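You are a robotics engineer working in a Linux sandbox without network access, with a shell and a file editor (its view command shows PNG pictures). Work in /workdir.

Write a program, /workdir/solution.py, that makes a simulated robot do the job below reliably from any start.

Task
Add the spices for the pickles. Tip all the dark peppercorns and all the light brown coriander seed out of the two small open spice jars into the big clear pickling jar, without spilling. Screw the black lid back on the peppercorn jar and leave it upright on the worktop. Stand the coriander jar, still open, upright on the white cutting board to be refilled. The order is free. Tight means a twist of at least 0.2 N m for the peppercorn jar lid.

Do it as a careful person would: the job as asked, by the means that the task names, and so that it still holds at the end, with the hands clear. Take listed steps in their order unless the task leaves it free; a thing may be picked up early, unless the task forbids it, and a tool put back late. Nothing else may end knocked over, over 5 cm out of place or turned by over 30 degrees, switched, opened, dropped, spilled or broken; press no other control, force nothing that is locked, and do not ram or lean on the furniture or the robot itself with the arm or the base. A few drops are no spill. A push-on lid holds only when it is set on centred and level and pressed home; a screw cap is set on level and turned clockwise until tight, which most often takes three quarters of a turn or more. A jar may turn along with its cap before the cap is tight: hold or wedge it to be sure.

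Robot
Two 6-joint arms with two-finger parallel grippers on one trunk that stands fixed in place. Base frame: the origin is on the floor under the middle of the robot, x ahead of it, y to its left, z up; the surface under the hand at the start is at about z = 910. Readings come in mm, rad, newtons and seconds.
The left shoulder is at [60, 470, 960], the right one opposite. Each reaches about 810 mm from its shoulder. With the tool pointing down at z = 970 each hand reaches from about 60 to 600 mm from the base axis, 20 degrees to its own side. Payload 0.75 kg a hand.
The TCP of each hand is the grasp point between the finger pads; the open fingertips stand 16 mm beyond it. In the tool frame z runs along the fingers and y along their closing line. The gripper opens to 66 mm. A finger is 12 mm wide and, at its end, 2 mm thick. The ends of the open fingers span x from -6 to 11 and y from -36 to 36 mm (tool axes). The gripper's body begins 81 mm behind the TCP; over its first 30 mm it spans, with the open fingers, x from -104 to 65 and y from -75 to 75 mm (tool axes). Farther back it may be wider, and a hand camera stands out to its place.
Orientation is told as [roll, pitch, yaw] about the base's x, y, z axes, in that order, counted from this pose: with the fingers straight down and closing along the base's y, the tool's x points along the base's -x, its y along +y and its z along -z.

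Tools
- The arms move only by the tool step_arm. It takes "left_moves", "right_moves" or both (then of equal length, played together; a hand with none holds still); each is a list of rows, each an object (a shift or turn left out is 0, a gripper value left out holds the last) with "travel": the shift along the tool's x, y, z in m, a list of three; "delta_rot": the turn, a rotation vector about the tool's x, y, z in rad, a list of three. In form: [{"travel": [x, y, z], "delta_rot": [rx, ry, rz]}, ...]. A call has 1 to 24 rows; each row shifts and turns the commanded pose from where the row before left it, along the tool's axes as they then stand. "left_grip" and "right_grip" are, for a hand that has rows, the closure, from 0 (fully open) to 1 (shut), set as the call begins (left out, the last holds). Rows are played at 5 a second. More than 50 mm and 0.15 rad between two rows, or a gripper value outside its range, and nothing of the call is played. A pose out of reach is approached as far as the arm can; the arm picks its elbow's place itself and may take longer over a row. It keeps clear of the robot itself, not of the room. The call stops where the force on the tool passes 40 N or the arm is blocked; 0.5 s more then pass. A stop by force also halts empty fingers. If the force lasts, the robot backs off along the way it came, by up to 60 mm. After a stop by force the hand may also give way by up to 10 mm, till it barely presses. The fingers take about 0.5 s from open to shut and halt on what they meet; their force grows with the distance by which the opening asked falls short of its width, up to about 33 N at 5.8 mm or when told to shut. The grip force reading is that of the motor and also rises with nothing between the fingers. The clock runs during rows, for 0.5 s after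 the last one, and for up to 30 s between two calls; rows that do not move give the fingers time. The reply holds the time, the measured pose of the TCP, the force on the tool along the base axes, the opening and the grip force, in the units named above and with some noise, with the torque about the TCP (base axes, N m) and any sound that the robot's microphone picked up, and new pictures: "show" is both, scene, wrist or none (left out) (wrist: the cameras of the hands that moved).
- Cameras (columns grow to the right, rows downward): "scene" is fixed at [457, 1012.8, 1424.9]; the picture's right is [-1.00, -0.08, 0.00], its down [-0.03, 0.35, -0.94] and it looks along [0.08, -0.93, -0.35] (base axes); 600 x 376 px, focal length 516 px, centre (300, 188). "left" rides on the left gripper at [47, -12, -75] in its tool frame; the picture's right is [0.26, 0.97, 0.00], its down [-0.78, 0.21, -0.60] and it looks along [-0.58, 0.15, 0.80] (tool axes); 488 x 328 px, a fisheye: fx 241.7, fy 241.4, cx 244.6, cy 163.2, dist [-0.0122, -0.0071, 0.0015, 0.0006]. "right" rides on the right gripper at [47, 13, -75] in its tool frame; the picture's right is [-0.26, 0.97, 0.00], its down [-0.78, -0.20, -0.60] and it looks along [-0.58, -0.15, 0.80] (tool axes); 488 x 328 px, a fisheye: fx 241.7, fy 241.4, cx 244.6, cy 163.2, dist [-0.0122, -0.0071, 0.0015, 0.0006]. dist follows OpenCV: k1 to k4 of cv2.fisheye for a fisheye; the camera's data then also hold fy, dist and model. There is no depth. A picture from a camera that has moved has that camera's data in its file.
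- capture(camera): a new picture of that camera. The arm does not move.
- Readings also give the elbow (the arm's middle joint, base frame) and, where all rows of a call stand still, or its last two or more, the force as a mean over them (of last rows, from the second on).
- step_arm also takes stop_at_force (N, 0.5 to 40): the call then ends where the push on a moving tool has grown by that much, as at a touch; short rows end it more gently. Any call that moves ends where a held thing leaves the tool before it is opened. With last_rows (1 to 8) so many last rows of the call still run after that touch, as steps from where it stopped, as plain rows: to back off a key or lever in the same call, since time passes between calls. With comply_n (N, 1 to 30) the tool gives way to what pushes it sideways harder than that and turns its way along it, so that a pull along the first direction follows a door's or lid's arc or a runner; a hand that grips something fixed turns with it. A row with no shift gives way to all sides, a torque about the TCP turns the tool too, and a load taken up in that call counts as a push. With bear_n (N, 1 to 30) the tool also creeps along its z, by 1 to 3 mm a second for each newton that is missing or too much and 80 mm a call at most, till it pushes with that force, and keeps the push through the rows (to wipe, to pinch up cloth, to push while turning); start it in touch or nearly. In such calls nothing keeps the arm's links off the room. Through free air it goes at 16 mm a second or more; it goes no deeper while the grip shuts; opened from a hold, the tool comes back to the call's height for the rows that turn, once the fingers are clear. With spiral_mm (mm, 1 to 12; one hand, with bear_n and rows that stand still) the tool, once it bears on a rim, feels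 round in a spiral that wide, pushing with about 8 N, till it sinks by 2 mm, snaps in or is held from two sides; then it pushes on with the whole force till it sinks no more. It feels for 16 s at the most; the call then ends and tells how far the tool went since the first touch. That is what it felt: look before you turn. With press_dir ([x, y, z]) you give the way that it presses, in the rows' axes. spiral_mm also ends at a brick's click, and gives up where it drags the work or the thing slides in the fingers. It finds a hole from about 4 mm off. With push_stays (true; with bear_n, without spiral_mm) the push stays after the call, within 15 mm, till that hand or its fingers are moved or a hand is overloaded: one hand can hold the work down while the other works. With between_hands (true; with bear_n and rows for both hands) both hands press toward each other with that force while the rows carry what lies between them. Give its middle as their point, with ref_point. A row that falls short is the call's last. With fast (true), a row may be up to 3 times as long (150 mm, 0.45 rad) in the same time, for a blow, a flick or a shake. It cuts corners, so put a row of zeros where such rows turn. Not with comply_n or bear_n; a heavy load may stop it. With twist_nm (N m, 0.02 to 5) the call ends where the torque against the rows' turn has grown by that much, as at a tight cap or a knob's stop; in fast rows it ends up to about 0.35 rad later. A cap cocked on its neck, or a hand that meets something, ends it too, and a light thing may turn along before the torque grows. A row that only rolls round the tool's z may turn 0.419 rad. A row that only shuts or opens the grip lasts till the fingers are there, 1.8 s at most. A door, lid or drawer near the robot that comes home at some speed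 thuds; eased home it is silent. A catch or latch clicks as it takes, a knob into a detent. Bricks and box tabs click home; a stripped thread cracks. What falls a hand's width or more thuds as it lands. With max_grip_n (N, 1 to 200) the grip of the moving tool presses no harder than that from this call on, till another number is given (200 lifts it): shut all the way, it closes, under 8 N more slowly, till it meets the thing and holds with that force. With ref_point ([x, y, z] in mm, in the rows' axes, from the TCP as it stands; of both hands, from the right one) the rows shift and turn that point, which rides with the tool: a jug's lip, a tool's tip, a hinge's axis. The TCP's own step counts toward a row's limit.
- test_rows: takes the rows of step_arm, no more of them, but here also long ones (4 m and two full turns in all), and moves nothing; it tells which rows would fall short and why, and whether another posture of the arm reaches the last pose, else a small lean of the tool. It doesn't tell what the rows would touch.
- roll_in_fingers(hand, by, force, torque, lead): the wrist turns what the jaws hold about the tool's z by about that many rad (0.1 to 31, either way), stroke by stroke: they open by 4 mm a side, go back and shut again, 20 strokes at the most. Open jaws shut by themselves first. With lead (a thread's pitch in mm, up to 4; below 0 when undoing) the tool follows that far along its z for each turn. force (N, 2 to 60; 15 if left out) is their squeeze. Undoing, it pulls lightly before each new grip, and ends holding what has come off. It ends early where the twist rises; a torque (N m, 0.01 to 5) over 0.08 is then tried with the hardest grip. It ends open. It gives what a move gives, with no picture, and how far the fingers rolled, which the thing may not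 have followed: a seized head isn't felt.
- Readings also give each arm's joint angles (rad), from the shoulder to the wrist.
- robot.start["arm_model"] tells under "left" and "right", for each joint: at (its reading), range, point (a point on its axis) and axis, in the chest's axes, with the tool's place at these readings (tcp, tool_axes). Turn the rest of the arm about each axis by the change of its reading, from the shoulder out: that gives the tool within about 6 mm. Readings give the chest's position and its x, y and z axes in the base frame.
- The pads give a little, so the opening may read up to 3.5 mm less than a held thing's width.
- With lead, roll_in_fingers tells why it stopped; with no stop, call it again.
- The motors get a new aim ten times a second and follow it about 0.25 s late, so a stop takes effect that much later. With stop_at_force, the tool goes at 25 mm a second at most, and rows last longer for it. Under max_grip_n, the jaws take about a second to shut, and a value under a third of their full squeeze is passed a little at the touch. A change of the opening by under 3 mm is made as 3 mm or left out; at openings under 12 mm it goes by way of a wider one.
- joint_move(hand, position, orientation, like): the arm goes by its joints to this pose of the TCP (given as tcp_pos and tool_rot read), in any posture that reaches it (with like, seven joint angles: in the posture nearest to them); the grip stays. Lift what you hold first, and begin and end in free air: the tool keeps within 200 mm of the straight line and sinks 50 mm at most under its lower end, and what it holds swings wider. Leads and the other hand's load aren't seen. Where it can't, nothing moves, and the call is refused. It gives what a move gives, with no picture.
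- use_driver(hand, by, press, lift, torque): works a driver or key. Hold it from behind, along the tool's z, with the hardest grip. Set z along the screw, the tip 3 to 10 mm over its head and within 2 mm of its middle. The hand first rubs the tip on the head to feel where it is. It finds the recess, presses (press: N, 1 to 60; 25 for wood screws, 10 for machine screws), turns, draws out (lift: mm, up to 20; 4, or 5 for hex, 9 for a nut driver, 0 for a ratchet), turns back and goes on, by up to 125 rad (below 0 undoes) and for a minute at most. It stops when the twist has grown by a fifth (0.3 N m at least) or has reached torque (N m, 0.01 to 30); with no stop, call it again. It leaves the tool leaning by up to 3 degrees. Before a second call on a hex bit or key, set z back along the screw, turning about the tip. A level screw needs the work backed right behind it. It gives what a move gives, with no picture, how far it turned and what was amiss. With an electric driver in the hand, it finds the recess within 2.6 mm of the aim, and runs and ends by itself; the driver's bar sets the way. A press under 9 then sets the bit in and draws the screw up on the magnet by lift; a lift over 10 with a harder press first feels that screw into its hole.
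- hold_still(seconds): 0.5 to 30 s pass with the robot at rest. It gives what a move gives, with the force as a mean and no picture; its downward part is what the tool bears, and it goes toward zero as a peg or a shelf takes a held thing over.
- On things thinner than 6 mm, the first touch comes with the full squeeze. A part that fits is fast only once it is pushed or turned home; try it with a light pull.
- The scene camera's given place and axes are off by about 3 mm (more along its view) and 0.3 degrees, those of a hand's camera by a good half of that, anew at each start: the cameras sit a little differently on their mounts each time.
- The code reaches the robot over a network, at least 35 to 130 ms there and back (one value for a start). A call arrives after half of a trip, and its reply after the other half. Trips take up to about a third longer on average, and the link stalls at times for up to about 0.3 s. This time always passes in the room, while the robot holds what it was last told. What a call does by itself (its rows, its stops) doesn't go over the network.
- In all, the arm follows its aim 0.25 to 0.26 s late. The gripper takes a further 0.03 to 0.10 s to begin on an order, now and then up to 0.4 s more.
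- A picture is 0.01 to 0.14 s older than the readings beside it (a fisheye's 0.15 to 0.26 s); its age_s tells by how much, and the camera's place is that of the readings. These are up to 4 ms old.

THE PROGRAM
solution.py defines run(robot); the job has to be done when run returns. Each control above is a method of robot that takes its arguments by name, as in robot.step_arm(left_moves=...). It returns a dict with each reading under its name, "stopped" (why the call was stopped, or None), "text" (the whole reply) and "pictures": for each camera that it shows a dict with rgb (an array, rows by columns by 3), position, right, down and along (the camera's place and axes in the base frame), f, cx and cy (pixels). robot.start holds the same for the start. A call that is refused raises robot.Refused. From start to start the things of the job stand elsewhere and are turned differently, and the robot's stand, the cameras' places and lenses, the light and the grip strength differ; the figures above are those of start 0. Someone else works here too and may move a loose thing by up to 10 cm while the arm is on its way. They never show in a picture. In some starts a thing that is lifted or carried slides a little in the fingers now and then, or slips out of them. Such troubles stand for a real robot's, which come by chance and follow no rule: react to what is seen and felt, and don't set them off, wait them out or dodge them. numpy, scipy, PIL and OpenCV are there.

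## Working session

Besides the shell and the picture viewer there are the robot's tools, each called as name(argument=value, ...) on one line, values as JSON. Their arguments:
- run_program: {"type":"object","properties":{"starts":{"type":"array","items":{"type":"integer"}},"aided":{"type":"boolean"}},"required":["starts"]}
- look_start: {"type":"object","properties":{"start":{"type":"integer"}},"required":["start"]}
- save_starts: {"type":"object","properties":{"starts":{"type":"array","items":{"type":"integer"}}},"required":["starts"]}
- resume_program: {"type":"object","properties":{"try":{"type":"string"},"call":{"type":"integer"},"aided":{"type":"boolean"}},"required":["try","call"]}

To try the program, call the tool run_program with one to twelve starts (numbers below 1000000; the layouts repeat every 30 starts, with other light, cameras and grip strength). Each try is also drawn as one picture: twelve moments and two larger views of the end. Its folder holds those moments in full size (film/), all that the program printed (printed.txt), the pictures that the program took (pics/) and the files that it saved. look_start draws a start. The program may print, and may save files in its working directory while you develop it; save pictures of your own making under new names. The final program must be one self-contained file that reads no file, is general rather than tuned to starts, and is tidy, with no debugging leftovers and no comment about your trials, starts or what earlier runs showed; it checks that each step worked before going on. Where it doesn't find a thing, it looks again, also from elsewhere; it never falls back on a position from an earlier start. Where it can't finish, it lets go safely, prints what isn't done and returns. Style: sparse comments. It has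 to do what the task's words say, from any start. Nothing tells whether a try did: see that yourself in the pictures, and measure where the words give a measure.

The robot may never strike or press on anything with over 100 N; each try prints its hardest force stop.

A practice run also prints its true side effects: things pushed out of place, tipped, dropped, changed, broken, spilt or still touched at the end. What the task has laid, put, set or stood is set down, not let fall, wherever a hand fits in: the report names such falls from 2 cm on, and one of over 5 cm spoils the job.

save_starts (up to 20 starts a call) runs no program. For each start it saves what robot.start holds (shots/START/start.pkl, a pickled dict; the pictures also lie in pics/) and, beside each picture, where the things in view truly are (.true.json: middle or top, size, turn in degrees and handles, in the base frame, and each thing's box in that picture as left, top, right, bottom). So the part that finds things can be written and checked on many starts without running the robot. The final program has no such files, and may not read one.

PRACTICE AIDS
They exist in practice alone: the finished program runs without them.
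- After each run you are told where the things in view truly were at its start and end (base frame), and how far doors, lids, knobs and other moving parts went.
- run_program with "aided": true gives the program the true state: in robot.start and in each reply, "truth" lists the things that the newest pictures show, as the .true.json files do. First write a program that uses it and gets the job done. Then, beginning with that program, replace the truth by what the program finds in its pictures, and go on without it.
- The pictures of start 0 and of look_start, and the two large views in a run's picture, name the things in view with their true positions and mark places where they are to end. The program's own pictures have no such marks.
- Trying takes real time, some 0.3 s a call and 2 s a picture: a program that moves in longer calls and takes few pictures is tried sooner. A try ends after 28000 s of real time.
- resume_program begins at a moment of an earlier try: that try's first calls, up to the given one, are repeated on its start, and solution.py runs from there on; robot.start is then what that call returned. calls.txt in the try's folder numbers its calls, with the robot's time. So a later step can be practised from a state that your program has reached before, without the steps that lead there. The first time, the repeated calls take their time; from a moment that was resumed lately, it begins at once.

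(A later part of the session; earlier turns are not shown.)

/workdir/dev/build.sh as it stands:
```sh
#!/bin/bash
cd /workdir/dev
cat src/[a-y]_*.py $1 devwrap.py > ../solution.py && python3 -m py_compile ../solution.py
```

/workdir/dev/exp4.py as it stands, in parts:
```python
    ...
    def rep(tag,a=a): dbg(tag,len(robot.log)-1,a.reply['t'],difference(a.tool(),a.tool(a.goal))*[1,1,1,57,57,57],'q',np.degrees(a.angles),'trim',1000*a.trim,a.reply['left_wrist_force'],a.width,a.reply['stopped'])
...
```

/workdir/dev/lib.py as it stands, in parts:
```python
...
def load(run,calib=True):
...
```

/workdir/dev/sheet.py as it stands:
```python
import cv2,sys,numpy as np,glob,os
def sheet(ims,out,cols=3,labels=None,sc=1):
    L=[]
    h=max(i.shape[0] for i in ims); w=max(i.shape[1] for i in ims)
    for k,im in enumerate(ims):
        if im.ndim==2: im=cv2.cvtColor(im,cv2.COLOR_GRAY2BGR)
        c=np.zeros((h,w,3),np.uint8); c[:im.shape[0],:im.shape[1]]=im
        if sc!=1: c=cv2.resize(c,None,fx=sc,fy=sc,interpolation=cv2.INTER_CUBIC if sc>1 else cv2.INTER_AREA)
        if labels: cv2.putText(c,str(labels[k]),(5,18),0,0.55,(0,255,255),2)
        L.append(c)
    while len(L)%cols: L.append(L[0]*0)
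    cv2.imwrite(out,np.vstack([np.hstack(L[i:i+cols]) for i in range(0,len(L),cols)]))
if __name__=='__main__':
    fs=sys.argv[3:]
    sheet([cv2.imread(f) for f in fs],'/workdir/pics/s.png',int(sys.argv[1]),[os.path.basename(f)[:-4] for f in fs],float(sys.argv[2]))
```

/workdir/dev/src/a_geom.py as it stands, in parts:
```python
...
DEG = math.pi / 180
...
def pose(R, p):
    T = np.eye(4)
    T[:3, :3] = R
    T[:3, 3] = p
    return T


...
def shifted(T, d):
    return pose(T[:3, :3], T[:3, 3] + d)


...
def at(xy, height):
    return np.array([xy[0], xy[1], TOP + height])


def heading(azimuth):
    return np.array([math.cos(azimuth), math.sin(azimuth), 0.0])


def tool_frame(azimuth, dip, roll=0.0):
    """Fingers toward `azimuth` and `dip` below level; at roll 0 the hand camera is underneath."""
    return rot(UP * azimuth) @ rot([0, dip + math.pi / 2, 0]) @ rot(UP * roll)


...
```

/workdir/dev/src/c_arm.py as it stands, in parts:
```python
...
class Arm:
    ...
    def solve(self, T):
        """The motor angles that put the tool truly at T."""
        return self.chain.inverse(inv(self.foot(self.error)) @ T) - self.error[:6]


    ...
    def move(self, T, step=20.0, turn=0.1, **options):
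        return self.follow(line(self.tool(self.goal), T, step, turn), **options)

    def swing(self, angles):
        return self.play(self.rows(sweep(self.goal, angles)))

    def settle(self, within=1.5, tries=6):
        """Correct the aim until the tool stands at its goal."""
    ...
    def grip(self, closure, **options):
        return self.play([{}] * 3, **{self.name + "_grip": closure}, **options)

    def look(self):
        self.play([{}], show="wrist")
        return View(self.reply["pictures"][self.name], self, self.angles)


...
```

```bash
cd /workdir; cat dev/src/a_geom.py dev/src/b_view.py
```

```text
"""Tip two spice jars into the pickling jar, cap the peppercorn jar, stand the other on the board.

Lengths are in mm. The arms are first calibrated on the worktop's own pattern; all later places are
in that corrected frame.
"""
import itertools
import math

import cv2
import numpy as np
from scipy import ndimage, optimize
from scipy.spatial.transform import Rotation

DEG = math.pi / 180
UP = np.array([0.0, 0.0, 1.0])
FINGERS_DOWN = np.diag([-1.0, 1.0, -1.0])
TOP = 910.0


class Trouble(Exception):
    """A step cannot be done or did not work."""


# ---------------------------------------------------------------- geometry

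def unit(v):
    v = np.asarray(v, float)
    return v / np.linalg.norm(v, axis=-1, keepdims=True)


def rot(v):
    return cv2.Rodrigues(np.array(v, float))[0]


def rotvec(R):
    return Rotation.from_matrix(R).as_rotvec()


def pose(R, p):
    T = np.eye(4)
    T[:3, :3] = R
    T[:3, 3] = p
    return T


def inv(T):
    return pose(T[:3, :3].T, -T[:3, :3].T @ T[:3, 3])


def apply(T, points):
    return np.asarray(points, float) @ T[:3, :3].T + T[:3, 3]


def shifted(T, d):
    return pose(T[:3, :3], T[:3, 3] + d)


def nudged(T, d):
    return pose(rot(d[3:]) @ T[:3, :3], T[:3, 3] + d[:3])


def difference(A, B):
    """The shift and turn that `nudged` needs to bring B to A."""
    return np.r_[A[:3, 3] - B[:3, 3], rotvec(A[:3, :3] @ B[:3, :3].T)]


def at(xy, height):
    return np.array([xy[0], xy[1], TOP + height])


def heading(azimuth):
    return np.array([math.cos(azimuth), math.sin(azimuth), 0.0])


def tool_frame(azimuth, dip, roll=0.0):
    """Fingers toward `azimuth` and `dip` below level; at roll 0 the hand camera is underneath."""
    return rot(UP * azimuth) @ rot([0, dip + math.pi / 2, 0]) @ rot(UP * roll)


def line(A, B, step=20.0, turn=0.1):
    """Poses from A (left out) straight to B."""
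    d = difference(B, A)
    n = max(1, math.ceil(np.linalg.norm(d[:3]) / step), math.ceil(np.linalg.norm(d[3:]) / turn))
    return [nudged(A, d * k / n) for k in range(1, n + 1)]


def about_y(a):
    c, s = math.cos(a), math.sin(a)
    return np.array([[c, 0, s], [0, 1, 0], [-s, 0, c]])


def about_z(a):
    c, s = math.cos(a), math.sin(a)
    return np.array([[c, -s, 0], [s, c, 0], [0, 0, 1]])


class Chain:
    """An elbow-up arm with a spherical wrist.

    Angles: heading, upper arm from the vertical, elbow, forearm roll, wrist bend, tool roll.
    """

    def __init__(self, model, chest):
        joints = [k for k, axis in enumerate(model["axis"]) if np.linalg.norm(axis) > 0.5]
        points = np.array(model["point"])[joints] + chest
        tcp = np.array(model["tcp"]) + chest
        self.shoulder = points[1]
        self.upper, self.fore, self.tool = np.linalg.norm(
            np.diff([points[1], points[2], points[4], tcp], axis=0), axis=1)
        u, _, vt = np.linalg.svd(np.array(model["tool_axes"]).T)
        self.home = self.inverse(pose(u @ vt, tcp))
        turns = np.array([rotvec(self.forward(self.home + 0.1 * step)[:3, :3] @ (u @ vt).T)
                          for step in np.eye(6)])
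        sign = np.sign(np.sum(turns * np.array(model["axis"])[joints], axis=1))
        travel = np.array(model["range"])[joints] - np.array(model["at"])[joints][:, None]
        self.low, self.high = np.sort(self.home[:, None] + sign[:, None] * travel, axis=1).T

    def links(self, a):
        """Elbow, wrist and tool pose."""
        plane = about_z(a[0])
        elbow = self.shoulder + self.upper * (plane @ about_y(a[1]))[:, 2]
        forearm = plane @ about_y(a[1] + a[2])
        wrist = elbow + self.fore * forearm[:, 2]
        R = forearm @ about_z(a[3]) @ about_y(a[4]) @ about_z(a[5])
        return elbow, wrist, pose(R, wrist + self.tool * R[:, 2])

    def forward(self, a):
        return self.links(a)[2]

    def inverse(self, T):
        """Angles with the wrist bent forward; out of reach, the elbow comes back straight."""
        x, y, z = T[:3, 3] - self.tool * T[:3, 2] - self.shoulder
        out = math.hypot(x, y)
        cosine = (out ** 2 + z ** 2 - self.upper ** 2 - self.fore ** 2) / (2 * self.upper * self.fore)
        elbow = math.acos(max(-1.0, min(1.0, cosine)))
        lean = math.atan2(out, z) - math.atan2(self.fore * math.sin(elbow),
                                               self.upper + self.fore * math.cos(elbow))
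        W = (about_z(math.atan2(y, x)) @ about_y(lean + elbow)).T @ T[:3, :3]
        return np.array([math.atan2(y, x), lean, elbow, math.atan2(W[1, 2], W[0, 2]),
                         math.acos(max(-1.0, min(1.0, W[2, 2]))), math.atan2(W[2, 1], -W[2, 0])])


# ---------------------------------------------------------------- pictures

class View:
    """A hand camera's picture, with the camera's best known pose T."""

    def __init__(self, picture, arm, angles):
        self.arm, self.angles = arm, angles
        self.T = arm.camera(angles)
        self.rgb = np.ascontiguousarray(picture["rgb"][..., :3])
        self.gray = cv2.cvtColor(self.rgb, cv2.COLOR_RGB2GRAY).astype(np.float32)
        self.focal = np.array([picture["f"], picture.get("fy", picture["f"])])
        self.centre = np.array([picture["cx"], picture["cy"]])
        self.dist = np.array(picture.get("dist", np.zeros(4)))

    def stretch(self, angle):
        k, square = self.dist, angle * angle
        return 1 + square * (k[0] + square * (k[1] + square * (k[2] + square * k[3])))

    def local(self, points):
        return (points - self.T[:3, 3]) @ self.T[:3, :3]

    def project(self, points):
        p = self.local(points)
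        off = np.hypot(p[..., 0], p[..., 1]) + 1e-9
        angle = np.arctan2(off, p[..., 2])
        scale = angle * self.stretch(np.minimum(angle, 1.3)) / off
        return p[..., :2] * scale[..., None] * self.focal + self.centre

    def rays(self, pixels):
        """Directions in the base frame."""
        m = (pixels - self.centre) / self.focal
        off = np.linalg.norm(m, axis=-1) + 1e-9
        angle = off
        for _ in range(4):
            angle = off / self.stretch(angle)
        return np.concatenate([m * (np.sin(angle) / off)[..., None], np.cos(angle)[..., None]],
                              -1) @ self.T[:3, :3].T

    def sample(self, image, points):
        """The image's values at a 2-D array of points, and which of them the fingers leave in view."""
        pixels = self.project(points).astype(np.float32)
        return (cv2.remap(image, pixels, None, cv2.INTER_LINEAR),
                cv2.remap(self.arm.window, pixels, None, cv2.INTER_NEAREST) > 0)


class Grid:
    """Square cells on a level plane; rows run along x."""

    def __init__(self, low, high, cell):
        self.low, self.cell = np.array(low, float), cell
        self.xy = np.dstack(np.meshgrid(np.arange(low[0], high[0], cell),
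                                        np.arange(low[1], high[1], cell), indexing="ij"))
        self.shape = self.xy.shape[:2]

    def points(self, height=0.0):
        return np.dstack([self.xy, np.full(self.shape, TOP + height)])

    def place(self, index):
        return self.low + self.cell * np.asarray(index, float)

    def index(self, xy):
        return (np.asarray(xy)[..., :2] - self.low) / self.cell

    def flatten(self, view, image, height=0.0):
        """The image as seen from straight above, and where that is to be trusted."""
        points = self.points(height)
        values, seen = view.sample(image, points)
        return values, seen & (unit(view.T[:3, 3] - points)[..., 2] > 0.4)


WORKTOP = Grid((200, -760), (900, 640), 2.0)


def blur(image, sigma):
    return cv2.GaussianBlur(np.asarray(image, np.float32), (0, 0), sigma)


def local_mean(image, seen, sigma):
    return blur(image * seen, sigma) / (blur(seen, sigma) + 1e-4)


def disc(radius):
    return cv2.getStructuringElement(cv2.MORPH_ELLIPSE, (2 * int(radius) + 1,) * 2)


def shrunk(mask, radius):
    return cv2.erode(mask.astype(np.uint8), disc(radius), borderValue=0) > 0


def grown(mask, radius):
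    return cv2.dilate(mask.astype(np.uint8), disc(radius)) > 0


def pattern(gray, seen):
    """The fine pattern of a flattened picture, whatever its brightness."""
    log = np.log(gray + 10)
    return (local_mean(log, seen, 0.7) - local_mean(log, seen, 6)) * seen


def finger_window(views):
    """Pixels that the open fingers and the lens hood leave free: the others are dark in every view."""
    bright = np.percentile([blur(v.gray, 1) / np.percentile(v.gray, 80) for v in views], 85, axis=0)
    dark = grown(shrunk(bright < 0.42, 3), 3).astype(np.uint8)
    for outline in cv2.findContours(dark, cv2.RETR_EXTERNAL, cv2.CHAIN_APPROX_SIMPLE)[0]:
        if cv2.boundingRect(outline)[2] < dark.shape[1] / 2:
            cv2.fillConvexPoly(dark, cv2.convexHull(outline), 1)
    return shrunk(dark == 0, 3).astype(np.uint8)


# ---------------------------------------------------------------- calibration

ERROR_SPREAD = np.r_[np.array([2, 1, 1, 5, 2, 4]) * DEG,        # joint zeros
                     5, 5, 12, np.array([0.5, 0.5, 0.1]) * DEG,  # place of the arm's foot
                     2, 2, 2, np.full(3, 0.25 * DEG)]            # camera on its mount
VIEW_SPREAD = np.repeat([0.6, 0.1 * DEG], 3)


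def worktop_features(view):
    gray, seen = WORKTOP.flatten(view, view.gray)
    image = np.clip(128 + 250 * pattern(gray, seen), 0, 255).astype(np.uint8)
    finder = cv2.SIFT_create(1200, contrastThreshold=0.03, sigma=1.2, enable_precise_upscale=True)
    keys, looks = finder.detectAndCompute(image, shrunk(seen, 4).astype(np.uint8))
    return WORKTOP.place(np.reshape([key.pt[::-1] for key in keys], (-1, 2))), looks


def shared_points(views, reach):
    """For each two views, the rays along which both see the same specks of the worktop."""
    features = [worktop_features(view) for view in views]
    pairs = []
    for i, j in itertools.combinations(range(len(views)), 2):
        (a, looks_a), (b, looks_b) = features[i], features[j]
        if min(len(a), len(b)) < 20:
            continue
        near = (np.linalg.norm(a[:, None] - b[None], axis=2) < reach).astype(np.uint8)
        found = [m[0] for m in cv2.BFMatcher().knnMatch(looks_a, looks_b, 2, mask=near)
                 if m and m[0].distance < min(280, 0.8 * m[-1].distance if len(m) > 1 else 280)]
        if len(found) < 15:
            continue
        a, b = a[[m.queryIdx for m in found]], b[[m.trainIdx for m in found]]
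        good = cv2.findHomography(a, b, cv2.RANSAC, 2.5)[1].ravel() > 0
        if good.sum() >= 15:
            rays = [unit(views[k].local(np.c_[xy[good], np.full(good.sum(), TOP)]))
                    for k, xy in ((i, a), (j, b))]
            pairs.append((i, j, *rays))
    return pairs


def mismatch(A, B, rays_a, rays_b):
    """How far, in about pixels, camera B's rays miss where camera A's rays meet the worktop."""
    d = rays_a @ A[:3, :3].T
    spots = A[:3, 3] + d * ((TOP - A[2, 3]) / d[:, 2])[:, None]
    return 240 * (unit((spots - B[:3, 3]) @ B[:3, :3]) - rays_b)


def adjust(arms, views, pairs, slacks):
    """Fit the arms' errors and the views' poses so that the shared points agree."""
    first = 6 * len(views)
    size = len(ERROR_SPREAD)
    steps = np.diag(VIEW_SPREAD / 100)
    for slack in slacks:
        H = np.zeros((first + size * len(arms),) * 2)
        g = np.zeros(len(H))

        def add(columns, J, residual, weight=1.0):
            H[np.ix_(columns, columns)] += (J.T * weight) @ J
            g[columns] += (J.T * weight) @ residual

        own = {arm: first + size * k + np.arange(size) for k, arm in enumerate(arms)}
        for arm in arms:
            add(own[arm], np.diag(1 / ERROR_SPREAD), arm.error / ERROR_SPREAD)
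        for k, view in enumerate(views):
            model = view.arm.camera(view.angles)
            J = np.transpose([difference(view.arm.camera(view.angles, view.arm.error + step), model)
                              for step in np.diag(ERROR_SPREAD / 100)]) / (ERROR_SPREAD / 100)
            add(np.r_[6 * k:6 * k + 6, own[view.arm]], np.c_[np.eye(6), -J] / VIEW_SPREAD[:, None],
                difference(view.T, model) / VIEW_SPREAD)
        misses = []
        for i, j, a, b in pairs:
            A, B = views[i].T, views[j].T
            miss = mismatch(A, B, a, b)
            moved = ([mismatch(nudged(A, step), B, a, b) for step in steps]
                     + [mismatch(A, nudged(B, step), a, b) for step in steps])
            J = (np.array(moved) - miss).reshape(12, -1).T / np.tile(VIEW_SPREAD / 100, 2)
            misses.append(np.linalg.norm(miss, axis=1))
            add(np.r_[6 * i:6 * i + 6, 6 * j:6 * j + 6], J, miss.ravel(),
                np.repeat(1 / (1 + (misses[-1] / slack) ** 2), 3))
        change = -np.linalg.solve(H, g)
        for k, view in enumerate(views):
            view.T = nudged(view.T, change[6 * k:6 * k + 6])
        for arm in arms:
            arm.error = arm.error + change[own[arm]]
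    return float(np.median(np.concatenate(misses)))


def calibrate(arms, views):
    for arm in arms:
        arm.window = finger_window([view for view in views if view.arm is arm])
    for reach, slacks in ((200, (50, 20, 5, 2, 1)), (12, (2, 1, 0.5, 0.5))):
        pairs = shared_points(views, reach)
        if len(pairs) < len(views):
            raise Trouble("the worktop's pattern is not seen well enough to calibrate the arms")
        miss = adjust(arms, views, pairs, slacks)
    if miss > 1:
        raise Trouble("the pictures of the worktop do not agree")
    return miss
```

```bash
cd /workdir; cat dev/src/c_arm.py dev/src/e_job.py dev/exp4.py
```

```text
# ---------------------------------------------------------------- one arm

DROOP = np.array([0, 13, -4, 0, 5, 0]) / 1000   # how far each joint rests from its aim, rad
STICK = np.array([2.5, 13, 6, 3, 4, 3]) / 1000  # and how far friction holds it back


class Arm:
    def __init__(self, robot, name):
        start = robot.start
        self.robot, self.name = robot, name
        self.chain = Chain(start["arm_model"][name], np.array(start["chest position"]))
        self.side = float(np.sign(self.chain.shoulder[1]))
        self.error = np.zeros(len(ERROR_SPREAD))
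        self.window = None
        self.note(start)
        self.forget_aim()
        picture = start["pictures"][name]
        u, _, vt = np.linalg.svd(np.column_stack([picture[k] for k in ("right", "down", "along")]))
        self.mount = inv(self.read) @ pose(u @ vt, picture["position"])

    def note(self, reply):
        self.reply = reply
        turn = Rotation.from_euler("xyz", reply[self.name + "_tool_rot"]).as_matrix()
        self.read = pose(turn @ FINGERS_DOWN, reply[self.name + "_tcp_pos"])
        self.angles = self.chain.inverse(self.read)
        self.width = reply[self.name + "_gripper_width"]

    def foot(self, error):
        R = rot(error[9:12])
        return pose(R, self.chain.shoulder - R @ self.chain.shoulder + error[6:9])

    def tool(self, angles=None, error=None):
        """Where the tool truly is when the motors read these angles."""
        angles = self.angles if angles is None else angles
        error = self.error if error is None else error
        return self.foot(error) @ self.chain.forward(angles + error[:6])

    def camera(self, angles, error=None):
        error = self.error if error is None else error
        return self.tool(angles, error) @ nudged(self.mount, error[12:])

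    def solve(self, T):
        """The motor angles that put the tool truly at T."""
        return self.chain.inverse(inv(self.foot(self.error)) @ T) - self.error[:6]


    def forget_aim(self):
        """After the robot has steered by itself, carry on from where the tool stands."""
        self.goal, self.aim = self.angles, self.read
        self.way, self.trim = np.zeros(6), DROOP.copy()

    def rows(self, path):
        """Rows through these motor angles, each aimed past its goal by the joints' friction."""
        rows = []
        for angles in path:
            change = angles - self.goal
            self.way = np.where(np.abs(change) > 4e-4, np.sign(change), self.way)
            self.goal = angles
            for T in line(self.aim, self.chain.forward(angles - DROOP + self.way * STICK + self.trim), 48, 0.145):
                step = inv(self.aim) @ T
                rows.append({"travel": (step[:3, 3] / 1000).tolist(),
                             "delta_rot": rotvec(step[:3, :3]).tolist()})
                self.aim = T
        return rows

    def play(self, rows, **options):
        """Says why the rows were stopped early, if they were."""
        for k in range(0, len(rows), 24):
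            self.note(self.robot.step_arm(**{self.name + "_moves": rows[k:k + 24]}, **options))
            if self.reply["stopped"]:
                self.forget_aim()
                return self.reply["stopped"]
        return None

    def follow(self, poses, **options):
        return self.play(self.rows([self.solve(T) for T in poses]), **options)

    def move(self, T, step=20.0, turn=0.1, **options):
        return self.follow(line(self.tool(self.goal), T, step, turn), **options)

    def swing(self, angles):
        return self.play(self.rows(sweep(self.goal, angles)))

    def settle(self, within=1.5, tries=6):
        """Correct the aim until the tool stands at its goal."""
        goal = self.goal
        for _ in range(tries):
            miss = goal - self.angles
            off = difference(self.tool(goal), self.tool())
            if np.linalg.norm(off[:3]) < within and np.linalg.norm(off[3:]) < within * 0.5 * DEG:
                break
            miss = np.where(np.abs(miss) > within * np.array([0.6, 0.6, 0.8, 2, 2, 3]) / 1000, miss, 0)
            self.trim = self.trim + miss
            self.goal = goal - miss
            if self.play(self.rows([goal])):
                break
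        return float(np.linalg.norm(self.tool(goal)[:3, 3] - self.tool()[:3, 3]))

    def grip(self, closure, **options):
        return self.play([{}] * 3, **{self.name + "_grip": closure}, **options)

    def look(self):
        self.play([{}], show="wrist")
        return View(self.reply["pictures"][self.name], self, self.angles)


def sweep(first, last):
    """Even steps of the joints."""
    n = max(1, math.ceil(np.linalg.norm((last - first) * [16, 16, 12, 9, 9, 8])))
    return np.linspace(first, last, n + 1)[1:]


SURVEY = [  # x, y to the arm's side, z, azimuth inward, dip, roll
    (380, 340, 1210, -30, 80, 120), (260, 550, 1320, 0, 60, 100), (440, 250, 1260, 10, 50, 120),
    (360, 110, 1280, 40, 50, 120), (330, 250, 1320, -10, 50, 110), (220, 60, 1250, 60, 60, -110),
    (400, 210, 1250, 100, 50, -120), (350, 240, 1310, 80, 50, -120)]


def survey(arm):
    views = []
    for x, y, z, azimuth, dip, roll in SURVEY:
        R = tool_frame(-arm.side * azimuth * DEG, dip * DEG, arm.side * roll * DEG)
        arm.swing(arm.solve(pose(R, [x, arm.side * y, z])))
        views.append(arm.look())
    arm.swing(arm.chain.home)
    return views

def truth(robot):
    return {t['name']:np.array(t['centre']) for t in robot.start['truth'] if 'centre' in t}
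def run(robot):
    tr=truth(robot)
    arms=[Arm(robot,h) for h in('left','right')]
    views=[View(robot.start['pictures'][a.name],a,a.angles) for a in arms]
    for a in arms: views+=survey(a); dbg('home',difference(a.read,a.chain.forward(a.goal))*[1,1,1,57,57,57])
    dbg(calibrate(arms,views))
    pickle.dump([a.error for a in arms],open('err.pkl','wb'))
    a,b=arms
    def rep(tag,a=a): dbg(tag,len(robot.log)-1,a.reply['t'],difference(a.tool(),a.tool(a.goal))*[1,1,1,57,57,57],'q',np.degrees(a.angles),'trim',1000*a.trim,a.reply['left_wrist_force'],a.width,a.reply['stopped'])
    P=tr['peppercorn jar']; J=tr['pickling jar']
    az=math.atan2(P[1]-470,P[0]-60)+0.4; dip=22*DEG; h=55
    G=pose(tool_frame(az,dip),at(P,h))
    pre=shifted(G,-70*G[:3,2])
    a.swing(a.solve(shifted(pre,[0,0,120]))); rep('swing')
    a.move(pre); rep('pre'); a.settle(); rep('settled'); a.look()
    b.swing(b.solve(pose(tool_frame(50*DEG,45*DEG,0),[330,-110,1220]))); b.look()
    a.move(G,step=10); rep('in'); a.settle(); rep('settled'); a.look()
    a.grip(1); rep('grip'); a.look()
    jar=inv(a.tool())@pose(np.eye(3),at(P,0))
    a.move(shifted(G,[0,0,250])); rep('lift'); a.look()
    az=math.atan2(J[1]-470,J[0]-60)+0.4
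    def pour(roll,z):
        R=tool_frame(az,15*DEG,roll*DEG); u=R@jar[:3,2]
        low=-unit(UP-u*u[2]); side=unit(np.cross(heading(az),UP))*np.sign(roll)
        if abs(roll)<30: low=side
        lip=R@apply(jar,[0,0,93])+16*low
        return pose(R,at(J,z)-12*side-lip)
    sg=-np.sign(a.solve(pour(1,300))[5])
    a.move(pour(sg,300)); rep('over'); a.settle(); a.look(); b.look()
    for roll,z in((30,290),(50,275),(70,260),(80,250),(90,245),(100,240),(110,240),(120,240),(130,240),(140,240),(150,240),(165,245)):
        a.move(pour(sg*roll,z),turn=0.05); rep(roll); a.play([{}]*3); a.look(); b.look(); dbg(a.reply['text'].split('\n')[-1])
    for roll,z in((120,245),(80,260),(40,290),(1,300)):
        a.move(pour(sg*roll,z))
    a.look(); b.look()
    a.move(shifted(G,[0,0,250])); a.move(shifted(G,[0,0,10])); a.settle(); rep('above'); a.move(shifted(G,[0,0,-2]),step=3); rep('down'); a.grip(0); a.move(pre); rep('out'); a.look()
```

View /workdir/start0/pics/000_scene.png

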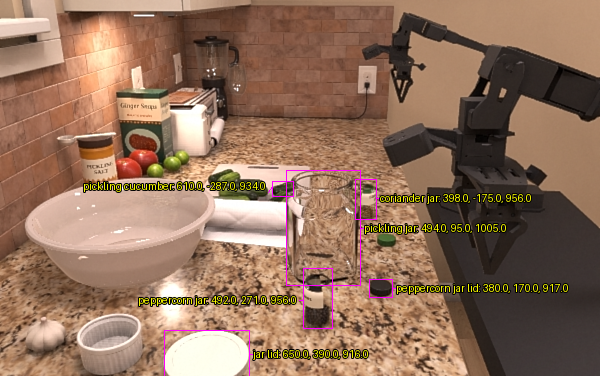

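```bash
cd /workdir; cat shots/0/pics/*scene*.true.json | python3 -c "
import json,sys
d=json.load(sys.stdin)
for t in (d if isinstance(d,list) else d.get('things',d)): print(t)
"; ls runs/006_start0 runs/006_start0/film; cat runs/006_start0/dbg.txt | cut -c1-220 | head -50
```

```text
{'name': 'peppercorn jar', 'centre': [492.0, 271.0, 956.0], 'size': [48.0, 48.0, 93.0], 'yaw': 98.0, 'tilt': 0, 'foot_top_z': [910.0, 1003.0], 'box': [303, 268, 332, 328]}
{'name': 'pickling jar', 'centre': [494.0, 95.0, 1005.0], 'size': [125.0, 125.0, 190.0], 'yaw': -160.0, 'tilt': 0, 'foot_top_z': [910.0, 1100.0], 'box': [286, 170, 360, 285]}
{'name': 'coriander jar', 'centre': [398.0, -175.0, 956.0], 'size': [48.0, 48.0, 93.0], 'yaw': -99.0, 'tilt': 0, 'foot_top_z': [910.0, 1003.0], 'box': [355, 179, 376, 219]}
{'name': 'peppercorn jar lid', 'centre': [380.0, 170.0, 917.0], 'size': [40.0, 40.0, 15.0], 'yaw': -90.0, 'tilt': 0, 'foot_top_z': [910.0, 925.0], 'box': [369, 279, 392, 297]}
{'name': 'pickling cucumber', 'centre': [610.0, -287.0, 934.0], 'size': [80.0, 32.0, 30.0], 'yaw': -132.0, 'tilt': 7, 'foot_top_z': [917.0, 952.0], 'box': [272, 181, 293, 196]}
{'name': 'top drawer', 'centre': [509.0, 478.0, 784.0], 'handles': [[264.0, 478.0, 802.0]], 'moves': 'slides', 'axis': [-1.0, 0.0, 0.0], 'now': 0.0, 'shut_open': [0.0, 475.0]}
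{'name': 'jar lid', 'centre': [650.0, 390.0, 916.0], 'size': [125.0, 125.0, 12.0], 'yaw': -90.0, 'tilt': 0, 'foot_top_z': [910.0, 922.0], 'box': [164, 330, 249, 376]}
runs/006_start0:
cal.pkl
calls.txt
dbg.txt
err.pkl
film
film.png
log.pkl
pics
printed.txt
solution.py

runs/006_start0/film:
00_0s.png
01_15s.png
02_35s.png
03_51s.png
04_64s.png
05_77s.png
06_112s.png
07_126s.png
08_141s.png
09_157s.png
10_184s.png
11_202s.png
home [-0.1 -1.2 -0.7 -0.1  0.1  0.2]
home [ 1.8  1.1 -0.9 -0.   0.1 -0.1]
0.19581099639379498
swing 40 103.9 [-0.5  0.  -2.7  0.4  0.3  0.3] q [-45.7  -5.3 110.7  71.2  42.5 -90.5] trim [ 0. 13. -4.  0.  5.  0.] [-0.2, -0.6, 6.0] 66.0 None
pre 41 105.8 [ 0.1 -0.1 -1.5  0.5  0.1  0.1] q [ -45.6    6.8  124.6  100.9   41.6 -129.6] trim [ 0. 13. -4.  0.  5.  0.] [2.4, -0.2, 7.4] 66.0 None
settled 43 107.3 [ 0.3 -0.1 -0.1 -0.5 -0.1  0.3] q [ -45.6    6.6  124.6  101.2   41.6 -130.6] trim [-4.   2.6 -4.3 -3.9  8.2 -6.5] [3.0, 1.1, -9.6] 66.0 None
in 47 115.0 [-0.8 -0.9  2.1 -0.2  0.   0.4] q [ -37.5   18.   115.9  111.7   36.9 -137.2] trim [-4.   2.6 -4.3 -3.9  8.2 -6.5] [-10.6, 4.4, 2.6] 66.0 None
settled 53 119.5 [-1.2  0.3 -1.1  0.2  0.4  0.1] q [ -37.2   18.2  116.2  112.4   36.5 -137.4] trim [ 2.  -3.7 -2.5 -5.9  3.6  3.5] [-6.2, 7.3, 0.9] 66.0 None
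grip 55 121.6 [-1.1 -0.8 -0.2  0.2  0.2  0.1] q [ -37.4   18.2  116.1  112.3   36.7 -137.3] trim [ 2.  -3.7 -2.5 -5.9  3.6  3.5] [-8.3, 6.4, 0.0] 45.9 None
lift 57 125.5 [-1.7 -0.6 -3.3  0.2  0.4  0.1] q [-37.4   2.   83.8  49.   44.1 -59.4] trim [ 2.  -3.7 -2.5 -5.9  3.6  3.5] [-6.2, 8.0, -9.4] 45.9 None
over 59 128.4 [-2.   1.3 -0.2  0.1  0.3  0.4] q [-47.4  16.7  78.6  66.7  31.2 -75.8] trim [ 2.  -3.7 -2.5 -5.9  3.6  3.5] [-10.0, 10.9, -4.8] 45.9 None
30 63 133.5 [ 1.2 -1.7 -3.5  0.4  0.1 -0.3] q [-44.8  16.9  78.7  65.6  28.  -44.8] trim [ 6.4  1.  -5.8  0.7 -9.2  3.5] [4.1, -7.5, -0.9] 45.9 None
chest axes: [[1.0, 0.0, 0.0], [0.0, 1.0, 0.0], [0.0, 0.0, 1.0]]
50 67 138.1 [ 2.8 -2.5 -5.   0.6 -0.  -0.3] q [-43.8  16.9  79.7  66.8  26.8 -25.8] trim [ 6.4  1.  -5.8  0.7 -9.2  3.5] [11.5, -13.8, 0.8] 45.9 None
chest axes: [[1.0, 0.0, 0.0], [0.0, 1.0, 0.0], [0.0, 0.0, 1.0]]
70 71 142.7 [ 1.7 -2.1 -2.6  0.7 -0.3 -0.4] q [-43.4  16.7  80.   67.3  26.3  -6. ] trim [ 6.4  1.  -5.8  0.7 -9.2  3.5] [7.0, -9.3, -0.9] 45.9 None
chest axes: [[1.0, 0.0, 0.0], [0.0, 1.0, 0.0], [0.0, 0.0, 1.0]]
80 75 146.7 [ 2.3 -0.2  0.1  0.4 -0.3 -0.2] q [-43.2  16.8  80.1  68.   26.1   3. ] trim [ 6.4  1.  -5.8  0.7 -9.2  3.5] [-3.0, 2.4, 1.3] 45.9 None
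chest axes: [[1.0, 0.0, 0.0], [0.0, 1.0, 0.0], [0.0, 0.0, 1.0]]
90 79 150.7 [ 1.6 -0.5 -0.1  0.3 -0.3 -0.1] q [-43.5  17.   79.6  67.5  26.6  13.4] trim [ 6.4  1.  -5.8  0.7 -9.2  3.5] [-10.3, 10.8, -5.5] 45.6 None
chest axes: [[1.0, 0.0, 0.0], [0.0, 1.0, 0.0], [0.0, 0.0, 1.0]]
100 83 154.7 [ 1.  -0.2 -0.8  0.4 -0.2 -0.2] q [-43.8  17.2  79.2  67.   27.   23.9] trim [ 6.4  1.  -5.8  0.7 -9.2  3.5] [-8.9, 10.0, -5.6] 45.9 None
chest axes: [[1.0, 0.0, 0.0], [0.0, 1.0, 0.0], [0.0, 0.0, 1.0]]
110 87 158.7 [ 0.9 -0.7 -1.1  0.3 -0.2 -0.1] q [-44.4  17.5  77.8  65.6  27.8  35.4] trim [ 6.4  1.  -5.8  0.7 -9.2  3.5] [-10.4, 10.8, -6.2] 45.6 None
chest axes: [[1.0, 0.0, 0.0], [0.0, 1.0, 0.0], [0.0, 0.0, 1.0]]
120 91 162.7 [ 1.5 -1.   0.   0.3 -0.1 -0.1] q [-44.9  18.   76.   63.4  28.9  47.7] trim [ 6.4  1.  -5.8  0.7 -9.2  3.5] [-9.9, 11.7, -6.6] 45.9 None
chest axes: [[1.0, 0.0, 0.0], [0.0, 1.0, 0.0], [0.0, 0.0, 1.0]]
130 95 166.7 [ 1.  -0.1 -1.2  0.3 -0.1 -0.2] q [-45.5  18.1  75.3  63.   29.6  58.3] trim [ 6.4  1.  -5.8  0.7 -9.2  3.5] [-9.4, 12.8, -6.5] 45.6 None
chest axes: [[1.0, 0.0, 0.0], [0.0, 1.0, 0.0], [0.0, 0.0, 1.0]]
140 99 170.7 [ 0.8 -0.6  0.1  0.3 -0.2 -0.2] q [-46.2  18.4  74.   62.   30.6  69.4] trim [ 6.4  1.  -5.8  0.7 -9.2  3.5] [-9.6, 12.9, -6.0] 45.6 None
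chest axes: [[1.0, 0.0, 0.0], [0.0, 1.0, 0.0], [0.0, 0.0, 1.0]]
150 103 174.7 [ 0.5 -0.6 -0.9 -0.  -0.2 -0.1] q [-47.   18.7  73.5  62.3  31.4  78.7] trim [ 6.4  1.  -5.8  0.7 -9.2  3.5] [-7.9, 12.3, -7.0] 45.9 None
chest axes: [[1.0, 0.0, 0.0], [0.0, 1.0, 0.0], [0.0, 0.0, 1.0]]
165 107 179.1 [ 1.2 -0.8  0.1  0.3 -0.  -0.1] q [-47.8  19.1  71.2  60.   33.2  96.6] trim [ 6.4  1.  -5.8  0.7 -9.2  3.5] [-10.8, 14.3, -7.3] 45.6 None
chest axes: [[1.0, 0.0, 0.0], [0.0, 1.0, 0.0], [0.0, 0.0, 1.0]]
above 119 197.3 [ 0.  -0.3 -1.   0.   0.2 -0.1] q [ -37.1   16.9  115.6  110.7   35.6 -135. ] trim [-2.   5.6 -5.8  0.7  7.3 -4.4] [2.2, 1.5, 5.2] 45.6 None
down 120 198.9 [ 0.1 -1.1  1.5  0.  -0.4 -0.2] q [ -37.3   18.5  116.3  114.1   37.1 -139. ] trim [-2.   5.6 -5.8  0.7  7.3 -4.4] [0.8, 2.3, 8.5] 45.6 None
out 122 201.6 [ 0.6 -0.2 -1.1  0.4  0.   0. ] q [ -45.5    6.8  124.6  101.1   41.5 -129.7] trim [-2.   5.6 -5.8  0.7  7.3 -4.4] [9.9, -7.9, -4.0] 65.7 None
```

```bash
cd /workdir; head -5 runs/006_start0/calls.txt | cut -c1-200; tail -12 runs/006_start0/calls.txt | cut -c1-200; cat runs/006_start0/printed.txt | head; python3 -c "
import pickle
L=pickle.load(open('runs/006_start0/log.pkl','rb'))
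print(len(L))
for k in range(110,len(L)): print(k,L[k][0],L[k][2]['t'],list(L[k][1]))
print(L[-1][2]['text'])
print(L[-1][2].keys())
"
```

```text
1 3.5 s step_arm
2 4.3 s step_arm
3 9.2 s step_arm
4 10.0 s step_arm
5 15.4 s step_arm
112 185.9 s step_arm
113 187.8 s step_arm
114 189.8 s step_arm
115 190.5 s step_arm
116 191.3 s step_arm
117 193.4 s step_arm
118 196.6 s step_arm
119 197.3 s step_arm
120 198.9 s step_arm
121 200.2 s step_arm
122 201.6 s step_arm
123 202.3 s step_arm
124
110 step_arm 181.8 ['right_moves', 'show']
111 step_arm 183.9 ['left_moves']
112 step_arm 185.9 ['left_moves']
113 step_arm 187.8 ['left_moves']
114 step_arm 189.8 ['left_moves']
115 step_arm 190.5 ['left_moves', 'show']
116 step_arm 191.3 ['right_moves', 'show']
117 step_arm 193.4 ['left_moves']
118 step_arm 196.6 ['left_moves']
119 step_arm 197.3 ['left_moves']
120 step_arm 198.9 ['left_moves']
121 step_arm 200.2 ['left_moves', 'left_grip']
122 step_arm 201.6 ['left_moves']
123 step_arm 202.3 ['left_moves', 'show']
t: 202.3
left_tcp_pos: [425.3, 282.6, 985.6]
left_tool_rot: [-0.124, -1.156, 0.129]
left_wrist_force: [10.4, -7.8, -5.4]
left_mean force: [10.94, -8.0, -5.32]
left_ft_torque: [-0.09, 0.2, -0.42]
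left_gripper_width: 65.7
left_finger_force: 0.0
left_joint angles: [0.796, -0.08, 0.0, 2.372, -1.761, 0.724, 2.26]
left_elbow: [84.9, 445.2, 1264.0]
right_tcp_pos: [328.9, -110.9, 1209.9]
right_tool_rot: [0.14, -0.744, 0.768]
right_wrist_force: [0.6, -0.6, -0.1]
right_mean force: [-0.55, -0.66, -0.29]
right_ft_torque: [-0.03, 0.03, -0.01]
right_gripper_width: 66.0
right_finger_force: 0.1
right_joint angles: [0.909, -0.11, 0.0, 1.374, 0.049, 1.127, 0.082]
right_elbow: [76.1, -448.9, 1265.0]
left joints allow a turn about the tool's z of: [5.236, -0.698]
chest position: [-0.0, 0.0, 960.0]
chest axes: [[1.0, 0.0, 0.0], [0.0, 1.0, 0.0], [0.0, 0.0, 1.0]]
dict_keys(['stopped', 'text', 't', 'left_tcp_pos', 'left_tool_rot', 'left_wrist_force', 'left_mean force', 'left_ft_torque', 'left_gripper_width', 'left_finger_force', 'left_joint angles', 'left_elbow', 'right_tcp_pos', 'right_tool_rot', 'right_wrist_force', 'right_mean force', 'right_ft_torque', 'right_gripper_width', 'right_finger_force', 'right_joint angles', 'right_elbow', "left joints allow a turn about the tool's z of", 'chest position', 'chest axes', 'truth', 'pictures'])
```

View /workdir/runs/006_start0/film.png

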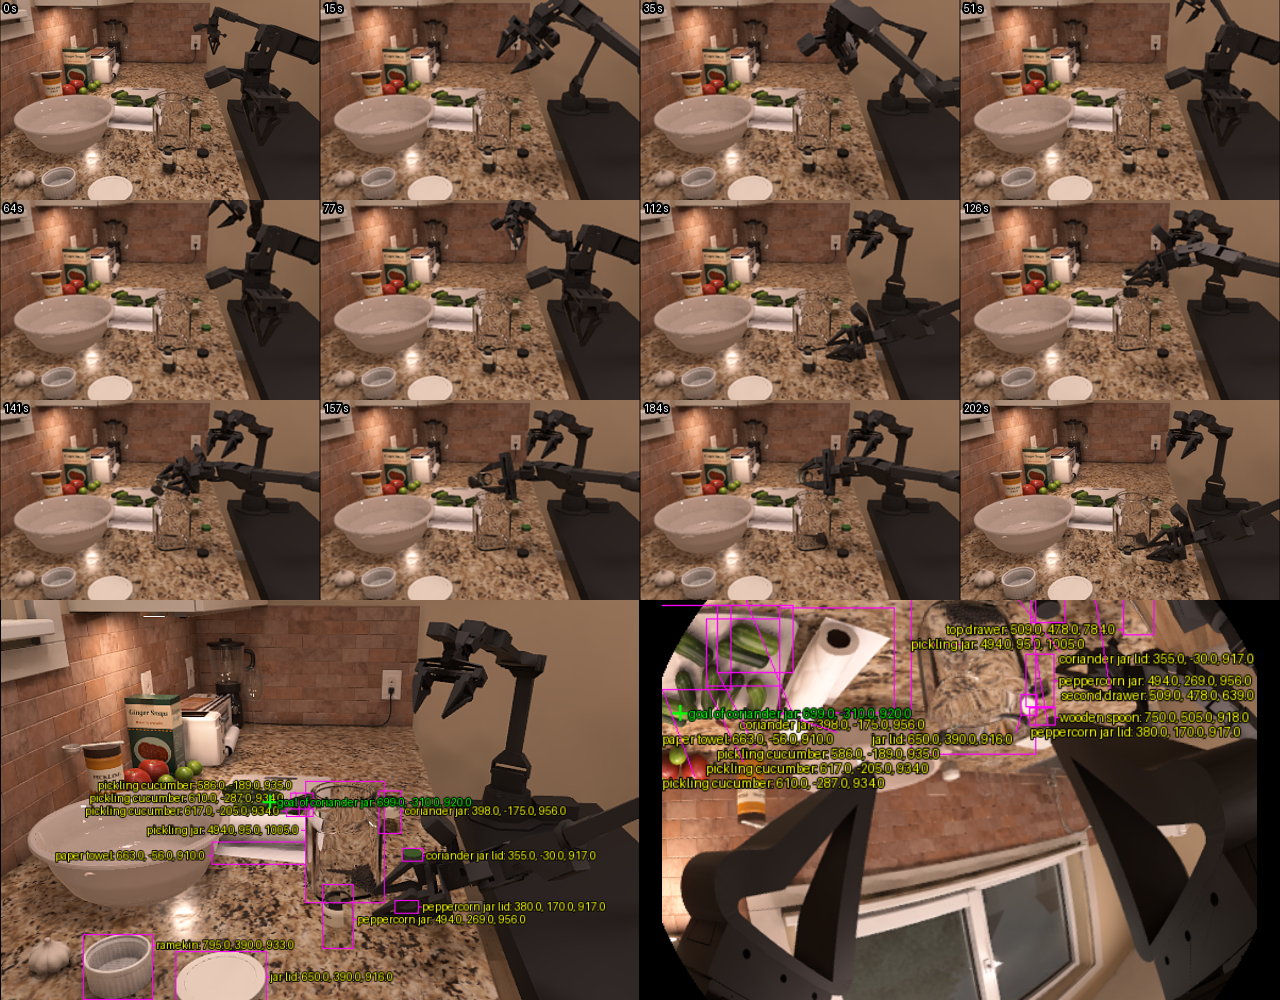

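```bash
cd /workdir/dev; cat > devwrap.py <<'EOF'


import pickle, traceback
class Recorder:
    def __init__(s, robot):
        s.r = robot; s.Refused = robot.Refused; s.old = []
        if 'REPLAY' in globals() and REPLAY:
            s.old = pickle.load(open(f'/workdir/runs/{REPLAY[0]}/log.pkl', 'rb'))[:REPLAY[1] + 1]
        s.start = s.old[0][2] if s.old else robot.start
        s.log = [('start', {}, dict(s.start))]
    def __getattr__(s, n):
        f = getattr(s.r, n)
        def g(**k):
            if len(s.log) < len(s.old):
                assert s.old[len(s.log)][0] == n and list(s.old[len(s.log)][1]) == list(k), (len(s.log), n, list(k))
                r = s.old[len(s.log)][2]
            else: r = f(**k)
            s.log.append((n, k, dict(r))); return r
        return g
_F = None
def dbg(*a):
    global _F
    if _F is None: _F = open('dbg.txt', 'w')
    with np.printoptions(precision=1, suppress=True, linewidth=200):
        print(*a, file=_F, flush=True)
_run = run
def run(robot):
    global _F
    _F = None
    r = Recorder(robot)
    try: _run(r)
    except Exception: traceback.print_exc(); dbg(traceback.format_exc())
    finally: pickle.dump(r.log, open('log.pkl', 'wb'))
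EOF
head -n -1 exp4.py > exp5.py
cat >> exp5.py <<'EOF'
    b.swing(b.chain.home)
    S=np.array([315,100.]); az=math.atan2(S[1]-470,S[0]-60)+0.4
    G=pose(tool_frame(az,dip),at(S,h)); pre=shifted(G,-70*G[:3,2])
    a.move(shifted(G,[0,0,250])); a.move(shifted(G,[0,0,10])); a.settle(); rep('above'); a.move(shifted(G,[0,0,-2]),step=3); rep('down'); a.grip(0); a.move(pre); rep('out'); a.look()
    a.move(shifted(pre,[0,0,200]))
    Ld=tr['peppercorn jar lid']; az=math.atan2(J[1]-Ld[1],J[0]-Ld[0])
    def down(az,xy,h): return pose(tool_frame(az+math.pi,math.pi/2),at(xy,h))
    # right hand holds the jar
    bz=math.atan2(S[1]+470,S[0]-60); H=pose(tool_frame(bz,12*DEG),at(S,58)); H=shifted(H,-3*H[:3,2]); hp=shifted(H,-60*heading(bz))
    b.swing(b.solve(shifted(hp,[0,0,130]))); b.move(hp); b.settle(); rep('b pre',b); b.look(); b.move(H,step=10); b.settle(); rep('b in',b); b.grip(1); rep('b grip',b); b.look()
    dbg(np.degrees(a.solve(down(az,Ld,230))))
    a.swing(a.solve(down(az,Ld,230))); a.look(); rep('over lid')
REPLAY=('006_start0',116)
EOF
./build.sh exp5.py
```

```text
(no output)
```

resume_program(try="006_start0", call=116, aided=true)

```text
start 0: the program ran to its end; ended at 258 s after 32 calls; force stops 0; side effects: none; picture: runs/007_start0/film.png
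truly, at the start (base frame, mm): peppercorn jar middle [492.0, 271.0, 956.0], turned 98.0 degrees; pickling jar middle [494.0, 95.0, 1005.0], turned -160.0 degrees; coriander jar middle [398.0, -175.0, 956.0], turned -99.0 degrees; peppercorn jar lid middle [380.0, 170.0, 917.0], turned -90.0 degrees; pickling cucumber middle [610.0, -287.0, 934.0], turned -132.0 degrees; top drawer middle [509.0, 478.0, 784.0], slid to 0.0 (shut 0.0, open 475.0); jar lid middle [650.0, 390.0, 916.0], turned -90.0 degrees
truly, at the end (base frame, mm): peppercorn jar middle [317.0, 98.0, 956.0], turned 68.0 degrees; pickling jar middle [494.0, 95.0, 1005.0], turned -160.0 degrees; coriander jar middle [398.0, -175.0, 956.0], turned -99.0 degrees; coriander jar lid middle [355.0, -30.0, 917.0], turned -90.0 degrees; peppercorn jar lid middle [380.0, 170.0, 917.0], turned -90.0 degrees; pickling cucumber middle [586.0, -189.0, 935.0], turned -112.0 degrees; paper towel middle [663.0, -56.0, 910.0], its own corners [[561.0, 12.0, 910.0], [547.0, -97.0, 910.0], [765.0, -123.0, 910.0], [779.0, -14.0, 910.0]], 100% lying open; pickling cucumber middle [617.0, -205.0, 934.0], turned -113.0 degrees; paper towel roll middle [691.0, -81.0, 945.0], turned 177.0 degrees; jar lid middle [650.0, 390.0, 916.0], turned -90.0 degrees; left pantry cupboard door middle [311.0, -50.0, 513.0], turned to 0.0 degrees (shut 0.0, open 108.0); pickling cucumber middle [610.0, -287.0, 934.0], turned -132.0 degrees
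truly, parts that move: top drawer slides from 0 (shut) to 475 (open) mm: 0 at the start, 0 to 0 on the way, 0 at the end; second drawer slides from 0 (shut) to 475 (open) mm: 0 at the start, 0 to 0 on the way, 0 at the end; left pantry cupboard door turns from 0 (shut) to 108 (open) degrees: 0 at the start, 0 to 0 on the way, 0 at the end
```

```bash
cd /workdir; tail -9 runs/007_start0/dbg.txt | cut -c1-220; ls runs/007_start0/pics; tail -3 runs/007_start0/calls.txt; python3 dev/sheet.py 2 1.3 runs/007_start0/pics/*.png
```

```text
chest axes: [[1.0, 0.0, 0.0], [0.0, 1.0, 0.0], [0.0, 0.0, 1.0]]
above 121 215.7 [-0.1 -0.4 -0.3 -0.4  0.1 -0.1] q [ -69.3   12.8  121.2  111.4   37.4 -137.4] trim [ 1.7  4.2 -7.8  0.6  3.2 -7.4] [-1.0, -5.2, -5.7] 45.6 None
down 122 217.2 [ 0.8 -0.6  1.5 -0.4 -0.4 -0.2] q [ -69.2   14.6  121.9  114.9   38.7 -141.1] trim [ 1.7  4.2 -7.8  0.6  3.2 -7.4] [0.2, 1.1, 8.0] 45.6 None
out 124 220.0 [ 1.5 -0.7 -0.   0.2 -0.3  0.1] q [ -78.8    2.4  129.3   99.6   43.7 -129.9] trim [ 1.7  4.2 -7.8  0.6  3.2 -7.4] [4.1, -11.7, -5.7] 65.7 None
b pre 135 239.1 [ 19.8 -24.4  54.1  -1.5  -4.    0.7] q [  58.9   21.1  105.9  175.4   27.4 -175. ] trim [ 366.4  954.6  284.8 1028.2 1055.1 -660.7] [2.3, -3.7, -0.9] 66.0 None
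b in 143 245.5 [-26.3 -83.9 -44.   -9.    3.8   3.7] q [  59.7   29.4  109.5  170.4   29.5 -168.3] trim [  749.2  2554.3 -1516.3  2068.1   979.3 -1030.6] [1.7, -4.1, -0.9] 66.0 None
b grip 144 247.0 [-11.1 -89.2 -43.4  -8.6   5.3   1.3] q [  58.2   29.5  109.   171.1   28.9 -167.1] trim [  749.2  2554.3 -1516.3  2068.1   979.3 -1030.6] [0.8, -4.0, -1.3] 0.0 None
[-42.3  31.5  34.9  -2.5 113.3 168.5]
over lid 148 258.2 [ 0.2 -0.8  0.4  0.2 -0.2  0.4] q [-42.5  31.8  34.5  -2.3 113.5 168. ] trim [ 1.7  4.2 -7.8  0.6  3.2 -7.4] [-16.6, 13.5, -14.9] 65.7 None
140_right.json
140_right.png
151_left.json
151_left.png
163_right.json
163_right.png
173_right.json
173_right.png
176_left.json
176_left.png
146 253.2 s step_arm
147 257.5 s step_arm
148 258.2 s step_arm
```

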